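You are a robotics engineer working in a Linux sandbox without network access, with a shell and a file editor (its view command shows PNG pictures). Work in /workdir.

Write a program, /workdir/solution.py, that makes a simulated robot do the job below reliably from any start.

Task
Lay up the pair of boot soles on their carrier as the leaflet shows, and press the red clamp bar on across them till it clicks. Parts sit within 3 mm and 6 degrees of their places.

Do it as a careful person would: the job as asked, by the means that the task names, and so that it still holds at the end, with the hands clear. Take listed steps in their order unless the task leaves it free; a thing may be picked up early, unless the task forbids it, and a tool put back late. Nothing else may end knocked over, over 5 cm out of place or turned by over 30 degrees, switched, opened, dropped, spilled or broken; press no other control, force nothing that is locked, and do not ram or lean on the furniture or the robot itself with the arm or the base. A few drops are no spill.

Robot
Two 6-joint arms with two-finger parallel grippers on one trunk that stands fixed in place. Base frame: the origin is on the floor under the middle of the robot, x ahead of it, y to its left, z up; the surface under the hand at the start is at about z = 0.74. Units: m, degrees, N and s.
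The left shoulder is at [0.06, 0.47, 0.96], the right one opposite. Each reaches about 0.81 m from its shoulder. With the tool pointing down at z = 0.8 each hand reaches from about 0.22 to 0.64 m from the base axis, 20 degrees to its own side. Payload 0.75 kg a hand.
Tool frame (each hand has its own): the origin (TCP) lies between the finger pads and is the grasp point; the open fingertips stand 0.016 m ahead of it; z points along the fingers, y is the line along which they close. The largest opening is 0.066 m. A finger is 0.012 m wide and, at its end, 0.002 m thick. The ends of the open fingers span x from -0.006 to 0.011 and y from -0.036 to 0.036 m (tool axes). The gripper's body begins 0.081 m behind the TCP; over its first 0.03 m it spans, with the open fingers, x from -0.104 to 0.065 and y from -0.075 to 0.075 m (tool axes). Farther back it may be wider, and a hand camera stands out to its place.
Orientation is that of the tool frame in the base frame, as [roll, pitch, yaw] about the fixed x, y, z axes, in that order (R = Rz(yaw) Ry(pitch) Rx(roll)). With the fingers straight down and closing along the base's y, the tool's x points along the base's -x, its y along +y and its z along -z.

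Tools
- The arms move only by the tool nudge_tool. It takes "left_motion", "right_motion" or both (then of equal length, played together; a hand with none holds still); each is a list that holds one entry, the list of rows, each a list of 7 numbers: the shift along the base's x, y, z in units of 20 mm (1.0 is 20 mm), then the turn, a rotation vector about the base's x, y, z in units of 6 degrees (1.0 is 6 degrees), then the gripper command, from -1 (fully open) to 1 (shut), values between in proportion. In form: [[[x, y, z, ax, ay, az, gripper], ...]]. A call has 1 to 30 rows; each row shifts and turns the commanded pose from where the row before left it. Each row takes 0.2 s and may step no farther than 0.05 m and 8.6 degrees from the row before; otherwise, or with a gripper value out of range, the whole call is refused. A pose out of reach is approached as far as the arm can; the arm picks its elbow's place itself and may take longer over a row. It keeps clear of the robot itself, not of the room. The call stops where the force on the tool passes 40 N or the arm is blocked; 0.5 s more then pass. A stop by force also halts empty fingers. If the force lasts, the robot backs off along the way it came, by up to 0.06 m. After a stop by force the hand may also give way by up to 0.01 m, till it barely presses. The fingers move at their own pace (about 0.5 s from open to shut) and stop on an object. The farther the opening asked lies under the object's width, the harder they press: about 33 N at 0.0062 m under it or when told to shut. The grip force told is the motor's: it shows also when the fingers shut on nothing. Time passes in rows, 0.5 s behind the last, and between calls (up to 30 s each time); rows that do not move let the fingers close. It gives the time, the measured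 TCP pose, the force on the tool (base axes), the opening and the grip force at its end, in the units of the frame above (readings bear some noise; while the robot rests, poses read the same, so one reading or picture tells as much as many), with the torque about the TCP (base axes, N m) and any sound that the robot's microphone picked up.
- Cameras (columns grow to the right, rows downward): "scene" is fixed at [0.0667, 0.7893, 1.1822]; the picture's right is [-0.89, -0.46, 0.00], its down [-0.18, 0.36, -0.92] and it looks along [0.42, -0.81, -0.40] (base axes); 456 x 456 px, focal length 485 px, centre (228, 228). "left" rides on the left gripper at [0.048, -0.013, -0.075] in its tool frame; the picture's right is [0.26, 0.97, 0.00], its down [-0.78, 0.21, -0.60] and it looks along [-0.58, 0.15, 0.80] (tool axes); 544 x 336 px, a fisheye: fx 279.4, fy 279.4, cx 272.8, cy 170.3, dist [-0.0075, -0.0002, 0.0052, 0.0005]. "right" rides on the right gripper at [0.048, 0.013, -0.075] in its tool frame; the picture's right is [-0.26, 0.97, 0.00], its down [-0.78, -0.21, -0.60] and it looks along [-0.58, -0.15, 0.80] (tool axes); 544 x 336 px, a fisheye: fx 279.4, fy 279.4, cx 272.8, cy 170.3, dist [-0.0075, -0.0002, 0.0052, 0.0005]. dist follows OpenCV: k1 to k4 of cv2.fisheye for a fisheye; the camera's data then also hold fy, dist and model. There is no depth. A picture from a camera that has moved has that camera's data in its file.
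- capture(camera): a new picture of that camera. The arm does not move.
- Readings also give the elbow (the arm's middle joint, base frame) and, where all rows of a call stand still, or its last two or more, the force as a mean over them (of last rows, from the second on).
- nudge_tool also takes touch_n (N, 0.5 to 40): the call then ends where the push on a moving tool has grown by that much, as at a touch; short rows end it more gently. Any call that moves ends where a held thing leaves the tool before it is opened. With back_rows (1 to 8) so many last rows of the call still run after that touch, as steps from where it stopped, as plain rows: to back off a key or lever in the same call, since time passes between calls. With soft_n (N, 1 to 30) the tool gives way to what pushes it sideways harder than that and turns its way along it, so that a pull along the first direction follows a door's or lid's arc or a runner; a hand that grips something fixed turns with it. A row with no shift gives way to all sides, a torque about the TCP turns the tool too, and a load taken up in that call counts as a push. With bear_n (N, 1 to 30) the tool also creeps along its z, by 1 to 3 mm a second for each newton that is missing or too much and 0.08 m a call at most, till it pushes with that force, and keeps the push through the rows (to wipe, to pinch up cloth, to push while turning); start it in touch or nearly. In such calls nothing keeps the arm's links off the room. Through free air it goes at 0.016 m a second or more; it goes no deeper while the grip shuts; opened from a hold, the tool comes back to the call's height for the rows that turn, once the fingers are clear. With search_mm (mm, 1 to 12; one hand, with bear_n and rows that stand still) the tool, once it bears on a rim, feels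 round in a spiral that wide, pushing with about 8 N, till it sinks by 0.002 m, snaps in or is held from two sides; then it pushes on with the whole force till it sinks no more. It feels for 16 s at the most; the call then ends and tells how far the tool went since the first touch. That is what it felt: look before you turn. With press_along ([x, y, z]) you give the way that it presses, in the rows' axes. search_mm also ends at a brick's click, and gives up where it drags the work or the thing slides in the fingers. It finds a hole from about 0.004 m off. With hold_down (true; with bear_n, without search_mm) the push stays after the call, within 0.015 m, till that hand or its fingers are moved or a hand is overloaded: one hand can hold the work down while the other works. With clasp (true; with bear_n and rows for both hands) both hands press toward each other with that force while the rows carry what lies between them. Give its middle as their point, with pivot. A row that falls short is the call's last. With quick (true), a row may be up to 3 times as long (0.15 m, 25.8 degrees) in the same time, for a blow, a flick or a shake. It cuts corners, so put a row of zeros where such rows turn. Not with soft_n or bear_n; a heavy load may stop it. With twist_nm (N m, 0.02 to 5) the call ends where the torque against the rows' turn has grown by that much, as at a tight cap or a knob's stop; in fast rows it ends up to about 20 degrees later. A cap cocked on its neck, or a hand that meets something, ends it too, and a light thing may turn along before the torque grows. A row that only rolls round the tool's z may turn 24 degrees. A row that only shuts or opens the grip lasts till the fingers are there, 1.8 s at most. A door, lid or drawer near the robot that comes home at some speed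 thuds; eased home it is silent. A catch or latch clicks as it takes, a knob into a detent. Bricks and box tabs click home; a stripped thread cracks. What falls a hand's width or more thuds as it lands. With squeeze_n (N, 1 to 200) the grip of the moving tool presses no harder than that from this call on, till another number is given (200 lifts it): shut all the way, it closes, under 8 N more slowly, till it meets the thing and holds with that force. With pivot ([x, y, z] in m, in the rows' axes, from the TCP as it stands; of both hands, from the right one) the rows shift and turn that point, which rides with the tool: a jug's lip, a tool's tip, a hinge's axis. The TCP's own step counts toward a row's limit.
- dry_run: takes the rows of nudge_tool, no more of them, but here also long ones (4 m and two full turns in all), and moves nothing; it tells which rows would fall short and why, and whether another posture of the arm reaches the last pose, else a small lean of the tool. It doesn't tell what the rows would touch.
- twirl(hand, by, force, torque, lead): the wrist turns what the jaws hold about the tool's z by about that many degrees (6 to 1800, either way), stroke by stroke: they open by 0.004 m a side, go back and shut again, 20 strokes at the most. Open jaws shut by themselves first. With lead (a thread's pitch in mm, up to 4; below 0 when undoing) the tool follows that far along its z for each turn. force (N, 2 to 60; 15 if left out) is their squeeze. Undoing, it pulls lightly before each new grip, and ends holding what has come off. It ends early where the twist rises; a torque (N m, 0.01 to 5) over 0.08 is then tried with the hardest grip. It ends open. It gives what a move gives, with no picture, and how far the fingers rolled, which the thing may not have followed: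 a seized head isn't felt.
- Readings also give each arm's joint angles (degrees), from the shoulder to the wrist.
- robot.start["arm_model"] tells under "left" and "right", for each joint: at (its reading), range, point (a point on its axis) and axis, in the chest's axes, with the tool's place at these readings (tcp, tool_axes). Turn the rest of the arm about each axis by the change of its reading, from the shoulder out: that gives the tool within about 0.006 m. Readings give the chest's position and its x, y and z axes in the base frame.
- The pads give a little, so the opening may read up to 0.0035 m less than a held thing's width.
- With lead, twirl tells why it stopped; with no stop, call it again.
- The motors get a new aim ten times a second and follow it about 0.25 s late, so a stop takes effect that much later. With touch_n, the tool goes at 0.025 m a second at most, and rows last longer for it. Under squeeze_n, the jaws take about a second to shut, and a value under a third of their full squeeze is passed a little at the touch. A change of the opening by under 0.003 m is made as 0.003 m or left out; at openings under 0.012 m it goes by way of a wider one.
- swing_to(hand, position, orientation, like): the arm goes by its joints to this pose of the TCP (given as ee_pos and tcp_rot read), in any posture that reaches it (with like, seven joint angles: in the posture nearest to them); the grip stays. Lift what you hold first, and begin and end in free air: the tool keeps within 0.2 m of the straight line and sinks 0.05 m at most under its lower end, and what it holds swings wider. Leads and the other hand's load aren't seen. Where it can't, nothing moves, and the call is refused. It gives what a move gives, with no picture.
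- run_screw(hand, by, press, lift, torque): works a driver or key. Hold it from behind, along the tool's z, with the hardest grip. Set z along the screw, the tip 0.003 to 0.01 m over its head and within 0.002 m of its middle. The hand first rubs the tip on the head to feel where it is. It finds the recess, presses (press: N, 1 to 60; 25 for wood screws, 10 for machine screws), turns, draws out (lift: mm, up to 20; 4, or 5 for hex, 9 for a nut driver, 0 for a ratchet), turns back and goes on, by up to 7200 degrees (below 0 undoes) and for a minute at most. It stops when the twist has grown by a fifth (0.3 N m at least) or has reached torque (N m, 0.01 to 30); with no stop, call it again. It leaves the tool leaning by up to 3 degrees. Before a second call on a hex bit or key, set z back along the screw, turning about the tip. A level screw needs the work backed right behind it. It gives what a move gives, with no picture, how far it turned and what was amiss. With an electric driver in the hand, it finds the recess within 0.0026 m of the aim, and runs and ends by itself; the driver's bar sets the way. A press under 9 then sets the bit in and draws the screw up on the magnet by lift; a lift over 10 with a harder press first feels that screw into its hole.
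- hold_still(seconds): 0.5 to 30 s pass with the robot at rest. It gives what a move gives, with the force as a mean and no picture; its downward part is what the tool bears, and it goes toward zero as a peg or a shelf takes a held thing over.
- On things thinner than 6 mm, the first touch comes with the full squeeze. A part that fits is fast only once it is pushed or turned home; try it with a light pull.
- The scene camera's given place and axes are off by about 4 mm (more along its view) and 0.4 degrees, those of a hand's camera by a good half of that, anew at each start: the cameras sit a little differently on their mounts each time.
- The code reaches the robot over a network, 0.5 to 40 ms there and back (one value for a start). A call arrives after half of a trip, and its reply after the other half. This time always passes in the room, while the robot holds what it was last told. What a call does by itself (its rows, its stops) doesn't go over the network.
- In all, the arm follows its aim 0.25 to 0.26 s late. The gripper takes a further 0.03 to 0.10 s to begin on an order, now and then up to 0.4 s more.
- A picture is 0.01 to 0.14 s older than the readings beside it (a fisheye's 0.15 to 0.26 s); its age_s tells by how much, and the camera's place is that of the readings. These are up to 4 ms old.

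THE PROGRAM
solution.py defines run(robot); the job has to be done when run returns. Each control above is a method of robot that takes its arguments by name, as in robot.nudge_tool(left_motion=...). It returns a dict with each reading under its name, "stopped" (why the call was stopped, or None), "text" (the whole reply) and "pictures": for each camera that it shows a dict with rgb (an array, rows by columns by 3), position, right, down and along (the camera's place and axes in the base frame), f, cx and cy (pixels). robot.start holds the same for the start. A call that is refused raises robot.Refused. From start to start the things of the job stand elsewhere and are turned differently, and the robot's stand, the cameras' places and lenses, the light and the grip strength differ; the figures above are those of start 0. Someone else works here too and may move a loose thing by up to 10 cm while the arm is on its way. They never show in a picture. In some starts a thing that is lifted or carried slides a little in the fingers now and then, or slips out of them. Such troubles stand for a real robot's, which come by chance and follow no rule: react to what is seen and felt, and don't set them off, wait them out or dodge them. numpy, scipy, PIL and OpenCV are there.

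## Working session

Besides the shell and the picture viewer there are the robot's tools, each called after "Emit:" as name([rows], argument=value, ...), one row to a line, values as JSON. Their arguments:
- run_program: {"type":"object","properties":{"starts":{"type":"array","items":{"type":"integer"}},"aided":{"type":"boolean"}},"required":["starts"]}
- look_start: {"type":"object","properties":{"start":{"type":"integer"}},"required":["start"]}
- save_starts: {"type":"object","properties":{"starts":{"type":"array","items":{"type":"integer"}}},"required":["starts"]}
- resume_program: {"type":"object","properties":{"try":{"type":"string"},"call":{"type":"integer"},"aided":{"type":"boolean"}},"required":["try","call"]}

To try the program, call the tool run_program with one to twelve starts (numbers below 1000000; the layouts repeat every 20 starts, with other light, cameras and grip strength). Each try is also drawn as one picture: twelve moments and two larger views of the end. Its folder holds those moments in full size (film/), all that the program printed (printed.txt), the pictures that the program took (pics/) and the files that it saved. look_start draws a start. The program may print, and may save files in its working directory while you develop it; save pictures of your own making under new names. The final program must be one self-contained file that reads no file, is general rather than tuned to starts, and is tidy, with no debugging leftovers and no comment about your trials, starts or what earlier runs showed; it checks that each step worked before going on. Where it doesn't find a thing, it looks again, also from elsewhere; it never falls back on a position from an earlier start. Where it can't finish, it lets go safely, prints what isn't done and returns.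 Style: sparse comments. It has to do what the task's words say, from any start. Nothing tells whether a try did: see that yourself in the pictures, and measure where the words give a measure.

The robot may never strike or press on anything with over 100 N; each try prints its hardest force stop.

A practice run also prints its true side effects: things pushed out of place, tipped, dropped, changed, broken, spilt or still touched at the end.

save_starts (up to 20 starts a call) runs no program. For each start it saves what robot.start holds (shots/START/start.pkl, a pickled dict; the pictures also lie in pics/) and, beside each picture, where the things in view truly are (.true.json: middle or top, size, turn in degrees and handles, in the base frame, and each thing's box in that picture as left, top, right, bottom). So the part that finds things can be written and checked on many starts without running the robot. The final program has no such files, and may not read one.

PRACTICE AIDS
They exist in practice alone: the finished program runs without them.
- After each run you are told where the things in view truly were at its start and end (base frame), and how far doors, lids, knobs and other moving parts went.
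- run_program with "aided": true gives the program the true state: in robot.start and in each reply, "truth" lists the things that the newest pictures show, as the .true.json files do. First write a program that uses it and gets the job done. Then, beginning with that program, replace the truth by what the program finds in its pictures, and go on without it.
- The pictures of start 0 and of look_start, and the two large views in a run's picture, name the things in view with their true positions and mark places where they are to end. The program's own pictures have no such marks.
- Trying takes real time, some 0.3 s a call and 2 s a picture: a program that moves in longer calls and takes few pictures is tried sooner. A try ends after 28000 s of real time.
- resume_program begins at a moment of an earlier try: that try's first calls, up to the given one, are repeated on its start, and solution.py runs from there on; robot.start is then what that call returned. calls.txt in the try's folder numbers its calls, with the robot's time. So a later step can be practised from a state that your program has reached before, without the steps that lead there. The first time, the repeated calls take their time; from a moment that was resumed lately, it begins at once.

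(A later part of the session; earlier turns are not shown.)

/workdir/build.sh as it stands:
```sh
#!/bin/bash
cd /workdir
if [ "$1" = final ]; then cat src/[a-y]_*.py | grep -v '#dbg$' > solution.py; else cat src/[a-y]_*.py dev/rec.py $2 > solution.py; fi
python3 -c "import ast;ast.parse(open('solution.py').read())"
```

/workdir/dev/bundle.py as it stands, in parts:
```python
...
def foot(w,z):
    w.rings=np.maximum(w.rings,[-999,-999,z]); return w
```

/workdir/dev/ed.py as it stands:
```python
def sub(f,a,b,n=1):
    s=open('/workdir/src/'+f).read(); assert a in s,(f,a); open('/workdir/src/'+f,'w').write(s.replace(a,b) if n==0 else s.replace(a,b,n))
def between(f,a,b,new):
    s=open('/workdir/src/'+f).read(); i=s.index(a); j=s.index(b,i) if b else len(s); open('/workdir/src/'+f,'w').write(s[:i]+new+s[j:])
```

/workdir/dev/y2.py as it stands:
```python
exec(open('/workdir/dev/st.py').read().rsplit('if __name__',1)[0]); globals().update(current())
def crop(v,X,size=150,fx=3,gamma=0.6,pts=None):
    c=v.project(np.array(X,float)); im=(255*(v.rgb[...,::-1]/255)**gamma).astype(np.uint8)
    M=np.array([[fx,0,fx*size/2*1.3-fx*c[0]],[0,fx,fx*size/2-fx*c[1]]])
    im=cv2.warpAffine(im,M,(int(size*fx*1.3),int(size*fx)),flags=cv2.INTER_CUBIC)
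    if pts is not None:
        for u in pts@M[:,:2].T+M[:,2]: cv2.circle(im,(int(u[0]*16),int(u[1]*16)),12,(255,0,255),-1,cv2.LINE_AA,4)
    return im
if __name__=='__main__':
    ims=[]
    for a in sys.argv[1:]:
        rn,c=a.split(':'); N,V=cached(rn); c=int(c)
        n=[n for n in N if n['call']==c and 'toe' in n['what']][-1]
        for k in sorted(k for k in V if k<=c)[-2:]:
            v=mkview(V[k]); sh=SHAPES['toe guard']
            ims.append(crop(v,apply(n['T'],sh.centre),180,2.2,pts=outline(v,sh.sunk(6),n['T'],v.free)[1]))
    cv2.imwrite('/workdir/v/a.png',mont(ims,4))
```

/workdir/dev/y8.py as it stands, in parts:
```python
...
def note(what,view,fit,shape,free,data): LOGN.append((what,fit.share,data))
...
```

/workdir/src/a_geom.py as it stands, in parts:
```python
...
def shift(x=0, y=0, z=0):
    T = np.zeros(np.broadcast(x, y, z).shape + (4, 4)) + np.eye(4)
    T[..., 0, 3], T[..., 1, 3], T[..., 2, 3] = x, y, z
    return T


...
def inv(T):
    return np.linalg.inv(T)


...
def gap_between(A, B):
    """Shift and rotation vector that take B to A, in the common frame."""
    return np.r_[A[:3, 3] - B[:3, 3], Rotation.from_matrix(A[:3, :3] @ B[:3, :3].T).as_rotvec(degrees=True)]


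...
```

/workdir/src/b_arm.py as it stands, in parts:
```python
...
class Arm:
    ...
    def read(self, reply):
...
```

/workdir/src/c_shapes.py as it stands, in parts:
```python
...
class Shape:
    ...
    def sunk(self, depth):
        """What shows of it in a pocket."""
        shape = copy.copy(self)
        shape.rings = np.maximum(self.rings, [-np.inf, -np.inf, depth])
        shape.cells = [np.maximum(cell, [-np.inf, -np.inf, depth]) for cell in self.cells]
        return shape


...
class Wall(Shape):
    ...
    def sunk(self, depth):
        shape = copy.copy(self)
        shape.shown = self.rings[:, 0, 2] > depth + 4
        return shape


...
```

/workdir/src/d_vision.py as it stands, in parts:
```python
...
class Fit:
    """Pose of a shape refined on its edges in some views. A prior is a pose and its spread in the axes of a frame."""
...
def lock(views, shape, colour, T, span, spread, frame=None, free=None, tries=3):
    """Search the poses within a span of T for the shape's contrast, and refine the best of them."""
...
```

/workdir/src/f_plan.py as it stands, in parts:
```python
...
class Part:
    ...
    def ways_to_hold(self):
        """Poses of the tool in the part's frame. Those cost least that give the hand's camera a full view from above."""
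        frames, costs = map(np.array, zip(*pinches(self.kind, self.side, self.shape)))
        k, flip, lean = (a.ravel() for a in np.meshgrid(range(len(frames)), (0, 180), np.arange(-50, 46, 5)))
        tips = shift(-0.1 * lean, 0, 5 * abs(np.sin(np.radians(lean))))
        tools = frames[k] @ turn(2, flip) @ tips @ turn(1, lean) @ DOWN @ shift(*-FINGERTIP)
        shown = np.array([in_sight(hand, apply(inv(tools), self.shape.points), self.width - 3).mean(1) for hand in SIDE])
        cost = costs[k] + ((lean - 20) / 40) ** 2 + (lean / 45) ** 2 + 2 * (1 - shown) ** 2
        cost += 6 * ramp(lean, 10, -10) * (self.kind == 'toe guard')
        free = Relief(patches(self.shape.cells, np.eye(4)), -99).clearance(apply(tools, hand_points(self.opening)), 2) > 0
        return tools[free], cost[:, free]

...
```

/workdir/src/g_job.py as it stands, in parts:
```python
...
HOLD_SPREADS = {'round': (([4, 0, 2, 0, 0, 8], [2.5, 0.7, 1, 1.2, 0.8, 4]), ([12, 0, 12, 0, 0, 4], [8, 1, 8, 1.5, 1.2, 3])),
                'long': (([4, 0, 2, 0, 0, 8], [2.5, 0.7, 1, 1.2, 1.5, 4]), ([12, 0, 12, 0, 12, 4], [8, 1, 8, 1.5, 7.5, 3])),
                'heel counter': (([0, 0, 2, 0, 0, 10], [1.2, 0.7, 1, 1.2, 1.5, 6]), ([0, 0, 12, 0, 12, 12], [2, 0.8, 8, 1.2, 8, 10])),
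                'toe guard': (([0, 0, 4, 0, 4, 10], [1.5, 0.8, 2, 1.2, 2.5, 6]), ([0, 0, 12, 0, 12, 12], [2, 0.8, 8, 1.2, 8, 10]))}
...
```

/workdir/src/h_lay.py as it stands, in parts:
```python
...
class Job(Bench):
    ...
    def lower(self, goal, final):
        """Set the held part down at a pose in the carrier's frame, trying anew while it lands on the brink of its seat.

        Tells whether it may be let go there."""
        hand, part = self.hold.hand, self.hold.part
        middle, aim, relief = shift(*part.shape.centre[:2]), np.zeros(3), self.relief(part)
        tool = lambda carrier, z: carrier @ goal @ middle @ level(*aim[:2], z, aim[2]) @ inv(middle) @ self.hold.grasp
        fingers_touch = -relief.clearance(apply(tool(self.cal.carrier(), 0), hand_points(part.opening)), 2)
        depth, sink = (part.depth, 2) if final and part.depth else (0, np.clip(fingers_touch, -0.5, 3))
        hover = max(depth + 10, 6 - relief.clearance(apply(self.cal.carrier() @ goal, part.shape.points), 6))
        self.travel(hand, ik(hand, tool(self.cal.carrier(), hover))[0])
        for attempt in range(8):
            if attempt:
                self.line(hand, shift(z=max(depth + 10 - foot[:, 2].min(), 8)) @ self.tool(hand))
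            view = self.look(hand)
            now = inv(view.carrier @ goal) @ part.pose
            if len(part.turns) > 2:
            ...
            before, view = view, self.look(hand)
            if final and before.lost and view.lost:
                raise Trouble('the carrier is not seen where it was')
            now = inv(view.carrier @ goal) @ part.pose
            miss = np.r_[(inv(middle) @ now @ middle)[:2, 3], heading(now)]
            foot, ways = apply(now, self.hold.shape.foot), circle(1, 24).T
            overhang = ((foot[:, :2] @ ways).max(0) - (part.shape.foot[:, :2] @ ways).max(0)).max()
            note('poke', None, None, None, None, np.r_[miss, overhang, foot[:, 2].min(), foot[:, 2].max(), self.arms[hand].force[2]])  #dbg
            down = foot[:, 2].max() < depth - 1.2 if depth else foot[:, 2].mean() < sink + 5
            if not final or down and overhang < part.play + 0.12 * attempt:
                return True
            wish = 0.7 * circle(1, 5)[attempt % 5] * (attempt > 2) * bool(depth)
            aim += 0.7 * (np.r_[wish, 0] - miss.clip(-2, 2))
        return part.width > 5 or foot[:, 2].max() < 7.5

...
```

```bash
cd /workdir; export OMP_NUM_THREADS=1; python3 - <<'E'
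exec(open('/workdir/dev/ed.py').read())
between('g_job.py',"        wall, pitch = isinstance(part.shape, Wall)","        if fit.share < (0.3 if hold.share else 0.5):","""        followed = isinstance(part.shape, Wall) and hold.share > 0
        shape, plump = hold.shape.sunk(6) if followed else hold.shape, part.kind in ('heel cushion', 'forefoot pad')
        near, wide = HOLD_SPREADS.get(part.kind, HOLD_SPREADS['round' if plump else 'long'])
        if hold.share:
            spread = np.array([0.6, 0.3, 0.3, 0.4, 0.4 if plump else 2.5, 0.6]) / (20 if part.kind == 'toe guard' else 1)
            fit = Fit([view], shape, part.colour, tool @ inv(hold.grasp), spread, anchor, hub)
        else:
            fit = lock([view], shape, part.colour, anchor, *near, hub, tries=6)
        note('held', view, fit, shape, view.free, gap_between(inv(hub) @ fit.T @ inv(anchor) @ hub, np.eye(4)))  #dbg
        if fit.share < (0.55 if followed else 0.85):
            starts = [(anchor, wide)] + [(shift(*-drop * anchor[:3, 2]) @ anchor, near) for drop in (3.5, 7)]
            slid = max((lock([view], shape, part.colour, T, *room, hub, tries=4) for T, room in starts), key=lambda fit: fit.share)
            note('held wide', view, slid, shape, view.free, gap_between(inv(hub) @ slid.T @ inv(anchor) @ hub, np.eye(4)))  #dbg
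            if slid.share > max(fit.share + (0.15 if followed else 0.07), 0.62):
                fit, hold.share = slid, 0
""")
E
python3 dev/y8.py 'toe guard' v $(cat /tmp/R) > /tmp/a0.txt & python3 dev/y8.py 'heel counter' $(cat /tmp/R) > /tmp/a1.txt ; wait; cat /tmp/a0.txt /tmp/a1.txt
```

```text
start0 283 l l 35  0.86[ -0.4  -0.7  -4.7  -1.4  -3.5 -10.4]
      287 0.78 [ 1.6 -0.4 -1.6 -0.5 -0.2] t4
      291 0.65 [ 1.9  0.  -0.2  0.4  0.5] t2
      315 0.68 [-0.8  0.2 -0.8 -0.1  0. ] t5
start0 343 r r 35  0.81/0.83[ 1.7  1.6  5.5 -1.7 -3.3  1.7]
      347 0.78 [-0.8  0.2 -2.7 -0.3  0.3] t3
start0 361 r r 35  0.76/0.78[-0.6  0.4 -2.1  0.1  0.3  3.1]
      365 0.70 [-1.4  0.8 -3.2  0.7  0.7] t3
start3 274 l l 20  0.84/0.84[-1.  -0.7  2.  -0.1  0.  -0.3]
      278 0.34/0.74 [-2.  -0.5  0.5  1.2  0.3] t0
      282 0.48/0.81 [-2.2 -2.6 -1.4 -1.  -1.3] t2
      286 0.59 [-2.2 -2.1 -0.5 -0.9 -2.3] t3
start3 302 r r 35  0.87[-3.5  0.7  0.2  0.6 -4.2 -1.7]
      306 0.81 [-0.7  0.2 -2.1 -0.6 -0.3] t3
      310 0.70 [-1.3  0.4 -1.5 -0.3 -0.1] t3
start3 326 r l 40  0.81/0.85[ 2.7 -1.1  3.5  1.2  1.4 -3.7]
      330 0.75 [-3.5 -2.2 -3.4 -1.2  0.2] t3
      334 0.59 [-1.7 -3.7 -3.6 -0.6  0.2] t3
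      354 0.29/0.84 [-2.2 -2.1 -2.6 -0.4  0.9] t3
start5 219 l l 25  0.82/0.83[-1.2 -0.7 -1.  -0.6  0.   0.5]
      223 0.76 [-0.5 -0.6 -0.8 -0.  -0.5] t3
start5 237 l l 25  0.69/0.68[-2.2 -0.7  0.3 -0.2  0.4 -3.1]
      241 0.64 [-1.2 -2.2 -2.2 -2.7 -0.3] t2
start5 257 r r 40  0.74/0.75[-4.   0.6 -5.8  1.7 -1.7 -2.2]
      261 0.73 [ 0.1 -1.2  0.4 -0.5 -0. ] t1
start5 278 r l 35  0.85/0.85[-0.5 -0.5 -4.3 -1.5 -0.2 -4. ]
      282 0.62 [-0.8  1.  -0.3  0.7 -0.6] t3
      286 0.46/0.89 [ 0.6  0.2 -1.2  1.3 -0.4] t3
      310 0.85 [ 0.8 -0.6  0.9  1.4 -0.7] t2
start5 326 r r 45  0.80/0.80[-0.3  0.9  0.1 -0.2  0.3  1.4]
      330 0.77 [-0.2 -1.4  0.5 -0.2 -0. ] t3
start7 208 l l 30  0.83/0.83[-0.7 -0.8  1.7  1.6 -2.8 -8.2]
      212 0.79 [-0.3 -0.7 -0.3  0.3  0.3] t2
      216 0.59 [-0.4 -0.3 -1.4  0.4  0.2] t3
      224 0.65 [-0.3  0.9  0.4  0.5  0.9] t1
start7 238 l l 30  0.64/0.61[ 1.3 -0.1  9.4  0.1 -3.7 -9.5]
start7 263 l l 30  0.67/0.78[-0.5 -0.5  0.8  0.2 -3.7 -4.8]
      267 0.85 [-1.4 -0.2 -2.7 -0.4  0.5] t3
start7 282 r r 15  0.85[-0.9 -0.3 -0.6  0.7 -0.7  2.7]
start7 300 r r 25  0.87[ 0.3  0.9 -1.   0.5 -4.1  5.3]
      304 0.77 [-1.6  1.  -2.6  0.5  0.3] t3
start7 318 r r 25  0.79/0.80[ 0.5  0.8 -0.2  1.7  6.9  3.9]
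start8 328 l l -40  0.78/0.78[ 0.1  1.2  0.5  1.2 -0.4  5.7]
      332 0.56 [-3.1  2.1  1.3  2.5  0.6] t2
      336 0.48/0.73 [-6.   5.7  0.6  5.3 -0.8] t2
      360 0.61 [-5.3  6.8  0.3  5.2 -3.9] t5
start8 374 l l -40  0.80/0.79[-0.7  1.1 -0.4  0.8  8.4  3.7]
      378 0.55/0.70 [-0.2  4.9  1.4  3.9 -2.1] t3
      382 0.68 [-0.9  4.9  1.2  3.4 -2. ] t3
      406 0.66 [-0.   5.1  1.6  3.9 -2.3] t3
start8 420 l l -40  0.75/0.75[-0.1  0.6  1.6  0.3  0.5  0.1]
      424 0.37/0.71 [-1.1  1.2  0.5  1.7  3.2] t1
      428 0.68 [-0.9  1.5  1.   2.6  1.6] t2
      452 0.66 [-0.  -0.6  0.7  0.5 -0.9] t3
start8 467 r r -35  0.71/0.71[ 1.9 -0.7 -2.  -1.5 -0.4 -4.5]
      471 0.45/0.76 [-2.7 -2.6  0.4 -3.5  0.8] t3 475 LOST
      479 0.34/0.52 [-0.9 -2.4 -0.8 -3.7  2.5] t4 487 LOST
      495 0.48/0.52 [-1.5 -2.3  0.7 -3.   2.8] t0
start14 275 l l -40  0.74/0.74[ 2.1  0.8 -1.6  1.5 -0.6  5.1]
      279 0.62 [-1.3  2.   2.1  2.6 -0.2] t2
      283 0.70 [-1.9  1.8  2.   3.  -1.7] t3
      307 0.57 [-2.1  2.   2.2  3.1 -1.8] t3
start14 322 l r 35  0.81/0.81[-1.1  0.8 -5.3  0.4 -0.3  4.9]
      326 0.73 [-0.6 -0.1 -0.9 -0.1  0.6] t3
      330 0.41/0.77 [-0.5  0.4 -0.5 -0.1 -0.1] t3
      338 0.46/0.84 [-1.2 -2.2  1.7 -1.9  2.7] t3
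start14 352 l r 35  0.81/0.81[ -0.5   0.8   1.8   0.1 -12.9   2. ]
      356 0.59 [-5.9 -0.5  1.7 -1.1  2.2] t1
      360 0.60 [-5.8 -0.7  1.6 -1.   1.9] t1
      384 0.63 [-5.3 -0.4  1.5 -1.   2.3] t1
start14 410 r r 25  0.86[-1.4  0.9 -3.4  1.2 -4.2  2.2]
      414 0.67 [-1.5  0.6 -0.5  0.8 -0.7] t2
      418 0.60 [-0.8  1.1 -0.2 -0.1  0.2] t1
      442 0.41/0.63 [ -0.2  11.5 -17.8   3.6  12.7] t4
start14 485 r r 30  0.52/0.60[ 3.5  0.2 -4.8 -1.1 -2.9 -6.2]
start14 550 r r 35  0.63/0.81[-1.8  0.7  6.6 -0.7 -3.6 10.6]
start24 232 l l 40  0.80/0.80[-0.8 -0.9 -0.1  0.2  0.6  0.8]
      236 0.68 [-0.6 -0.5 -0.4  0.1 -0.1] t1
      240 0.71 [-1.  -1.7 -0.1 -0.5  0.1] t1
start24 256 r r 35  0.84/0.84[-2.7  0.6 -1.9  0.4 -0.2 -3.2]
      262 0.60 [-1.5  1.4 -1.9 -0.  -0.1] t1
start37 352 l l 40  0.83/0.84[-0.6 -0.5 -3.1 -1.  -0.2  0.8]
start37 369 l l 45  0.78/0.78[-5.  -0.5 -2.4 -1.4 -0.2  3.2]
start37 384 l l 45  0.81/0.81[-4.1 -0.4 -4.5 -1.7 -0.8  2.4]
      389 0.70 [-0.1  0.7 -0.   0.2  0. ] t1
start37 405 r r 40  0.83/0.83[-2.4  0.8 -2.8  1.4  0.2 -1.1]
      409 0.72 [-0.2  0.1  0.4 -0.6 -0.4] t1
      413 0.80 [-0.5  0.6 -0.1 -0.6 -0.1] t1
      437 0.79 [-0.5  0.3  0.1 -0.4 -0.6] t1
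start42 225 l l 30  0.81/0.81[-0.5 -0.7 -0.1 -0.2  0.2  0.6]
      229 0.76 [-0.9 -0.9 -1.8 -0.3 -0.1] t1
start42 245 r r 40  0.79/0.79[-1.4  0.5 -2.4  0.2  0.8  0.3] 249 LOST
      251 0.19/0.77 [ 0.1 -0.1 -1.7 -0.2  1.6] t2
      255 0.57 [-0.5  1.2 -2.   0.6 -1.7] t2
      267 0.62 [-0.1  1.6 -2.8  0.6 -1.6] t2
start55 270 l l 25  0.83/0.84[-0.6 -0.5 -2.9 -2.  -0.1 -1.2]
      274 0.64 [-1.1 -4.3 -4.3 -1.3 -0.6] t2
      278 0.67 [-0.9 -4.3 -4.2 -2.  -0.1] t2
      302 0.84 [-0.5 -2.4 -1.4 -1.  -0.4] t1
start55 318 r r 30  0.88[-2.1 -1.  -1.7 -1.1 -0.1  1.2]
start56 230 l l 20  0.81/0.81[-1.   1.   2.1 -0.3 -0.5 -2.8]
start56 247 l l 35  0.82/0.82[-2.2 -0.5 -1.3 -0.2  0.5  2.2]
      253 0.74 [-2.1 -0.2 -0.4  0.5  0.8] t0
start56 269 r r 20  0.79/0.79[-2.1  0.5 -1.9  1.4  0.  -1.7]
      274 0.76 [-1.1  2.  -3.8  0.7 -0.6] t2
      278 0.72 [-3.2  3.2 -7.3  1.7 -0.2] t2
      294 0.66 [-2.9  3.9 -8.1  1.   0. ] t3
toe guard lost 3 share [0.74 0.81]
   pos 93 median [-0.85 -0.09 -0.86 -0.1  -0.09] rms [2.12 2.39 3.6  1.75 1.89]
   neg 37 median [-1.49  1.82  1.07  2.98 -1.71] rms [2.73 3.62 1.33 3.39 2.26]
heel counter lost 3 share [0.76 0.8 ]
   pos 70 median [ 0.51  0.09 -0.2  -0.09 -0.14] rms [0.92 0.94 2.22 1.25 1.16]
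```

```bash
cd /workdir; export OMP_NUM_THREADS=1; python3 - <<'E'
exec(open('/workdir/dev/ed.py').read())
sub('h_lay.py',"depth, sink = (part.depth, 2) if final and part.depth else","depth, sink = (part.depth, 2 * (part.width > 5)) if final and part.depth else")
sub('h_lay.py',"down = foot[:, 2].max() < depth - 1.2 if depth else foot[:, 2].mean() < sink + 5","down = foot[:, 2].max() < depth - 1.2 and (part.width > 5 or foot[:, 2].mean() < 3.3) if depth else foot[:, 2].mean() < sink + 5")
sub('f_plan.py',"self.shape.points), self.width - 3).mean(1)","self.shape.points), self.width + (3 if self.width > 5 else -3)).mean(1)")
E
(python3 dev/tplan.py 0 3 4 5 7 14 > /tmp/a0.txt 2>&1 & python3 dev/tplan.py 1:36 6:36 8:36 16 17:36 19 > /tmp/a1.txt 2>&1; wait); cat /tmp/a0.txt /tmp/a1.txt
```

```text
[480, 480, 280, 280, 271, 271, 346, 346, 452, 452, 158, 158, 269] 519
0 [488   0] 0.2l10 0.2r10 0.2l15 0.9r10 0.8l25 0.9r25 0.5l10 0.5r10 1.3l35 1.3r35 7.6r-15l5 6.1l15r5 0.7r25 2s
3 [488 100] 0.2l10 0.2r10 0.2l15 2.7r35 0.2l10 7.3r15r40 0.5l10 0.6r10 0.7l20 3.4r40 9.3r35l-0 2.1l-10 5.7r30 6s
4 [488 -50] 0.2l10 0.2r10 0.2l15 25.0r5 1.6l35 0.5r25 0.6l10 0.5r10 2.3l40 1.0r25 4.4r-20 6.7l30r-0 0.3r15 4s
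5 [488  50] 0.2l10 0.2r10 0.3l10 0.2r15 0.5l25 1.6r35 0.5l10 0.6r10 0.9l25 2.0r35 7.7r20l-0 4.6l-20 1.6r30 2s
7 [438   0] 0.2l10 0.2r10 0.2l15 0.2r10 0.2l15 0.2r15 0.5l10 0.5r10 0.9l25 4.8r20r25 5.6r15l5 4.7l-5r-0 0.3r15 7s
14 [ 488 -100] 0.2l10 0.2r10 1.0l25 0.3r10 4.5l15r35 0.2r10 0.6l10 0.5r10 5.0l40 0.7r20 2.1r-10 7.7l40r-0 0.3r10 8s
[480, 480, 280, 280, 271, 271, 346, 346, 452, 452, 158, 158, 269] 519
1 [502 -50] 0.2l10 0.2r10 0.3l20 0.2r10 3.6l30 1.2r25 0.6l10 0.5r10 6.8l35l40 1.4r35 5.6r-25 7.1l30r-0 0.5r15 6s
6 [502  50] 0.2l10 0.2r10 0.3l10 1.9r10 0.8l20 4.2r-40 0.5l10 0.6r10 1.1l30 8.0r35r40 8.4r25l10 5.6l-25 4.5r25 5s
8 [502   0] 0.2l10 0.2r10 0.3l10 0.2r10 1.0l30 1.9r30 0.5l10 0.5r10 1.7l40 2.0r40 9.3r-25l-0 6.9l25r-0 4.3r25 2s
16 [438 -50] 0.2l10 0.2r10 0.2l15 0.9r10 0.8l25 0.2r10 0.5l10 0.6r10 5.5l25l35 0.6r20 2.5r-10 5.4l20r-0 0.5r15 7s
17 [552 -50] 0.2l10 0.2r10 0.7l30 0.2r10 12.8l25l-45 2.7r-30 0.6l10 0.5r10 11.1l45l45 2.1r40 9.4r-0r35 13.4l40r20r-0 2.4r-20 8s
19 [488 -50] 0.2l10 0.2r10 0.5l10 0.2r10 1.6l35 0.5r25 0.6l10 0.5r10 2.3l40 4.9r25r25 4.6r-20 6.7l30r-0 0.8r10 6s
```

```bash
cd /workdir; ./build.sh dev; python3 -c "import pyflakes" ; cat > dev/lint.py <<'E'
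import ast,builtins,sys,symtable
src=open(sys.argv[1]).read(); tree=ast.parse(src)
top=symtable.symtable(src,'s','exec'); G={s.get_name() for s in top.get_symbols() if s.is_assigned() or s.is_imported() or s.is_namespace()}|set(dir(builtins))
used=set()
def walk(t):
    for s in t.get_symbols():
        if s.is_referenced() and (s.is_global() or t is top):
            used.add(s.get_name())
            if s.get_name() not in G: print('undefined',s.get_name(),'in',t.get_name())
        if t is not top and t.get_type()=='function' and s.is_assigned() and not s.is_referenced() and s.get_name()!='_' and not any(s.get_name() in [x.get_name() for x in c.get_symbols()] for c in t.get_children()): print('unused local',s.get_name(),t.get_name())
    for c in t.get_children(): walk(c)
walk(top)
print('unused globals',sorted(G-used-set(dir(builtins))))
defs={n.name for c in ast.walk(tree) if isinstance(c,ast.ClassDef) for n in c.body if isinstance(n,ast.FunctionDef)}
stores={n.attr for n in ast.walk(tree) if isinstance(n,ast.Attribute) and isinstance(n.ctx,ast.Store)}|{t.id for c in ast.walk(tree) if isinstance(c,ast.ClassDef) for n in c.body if isinstance(n,ast.Assign) for x in n.targets for t in ast.walk(x) if isinstance(t,ast.Name)}
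loads={n.attr for n in ast.walk(tree) if isinstance(n,ast.Attribute) and isinstance(n.ctx,ast.Load)}
print('unused attrs',sorted((defs|stores)-loads-{'__init__'}))
selfl={n.attr for n in ast.walk(tree) if isinstance(n,ast.Attribute) and isinstance(n.ctx,ast.Load) and isinstance(n.value,ast.Name) and n.value.id in('self','part','hold','view','arm','fit','job','shape')}
print('unknown attrs',sorted(selfl-defs-stores))
E
python3 dev/lint.py solution.py
```

```text
unused local at spline
unused local s trapezoid
unused local slack slab
unused local corners __init__
unused local clipped colour
unused local score search
unused local random tumble
unused local scale tumble
unused local rim fixtures
unused local tools costs
unused local middle find
unused local top press
unused globals []
unused attrs ['__getattr__']
unknown attrs []Traceback (most recent call last):
  File "<string>", line 1, in <module>
    import pyflakes
ModuleNotFoundError: No module named 'pyflakes'
```

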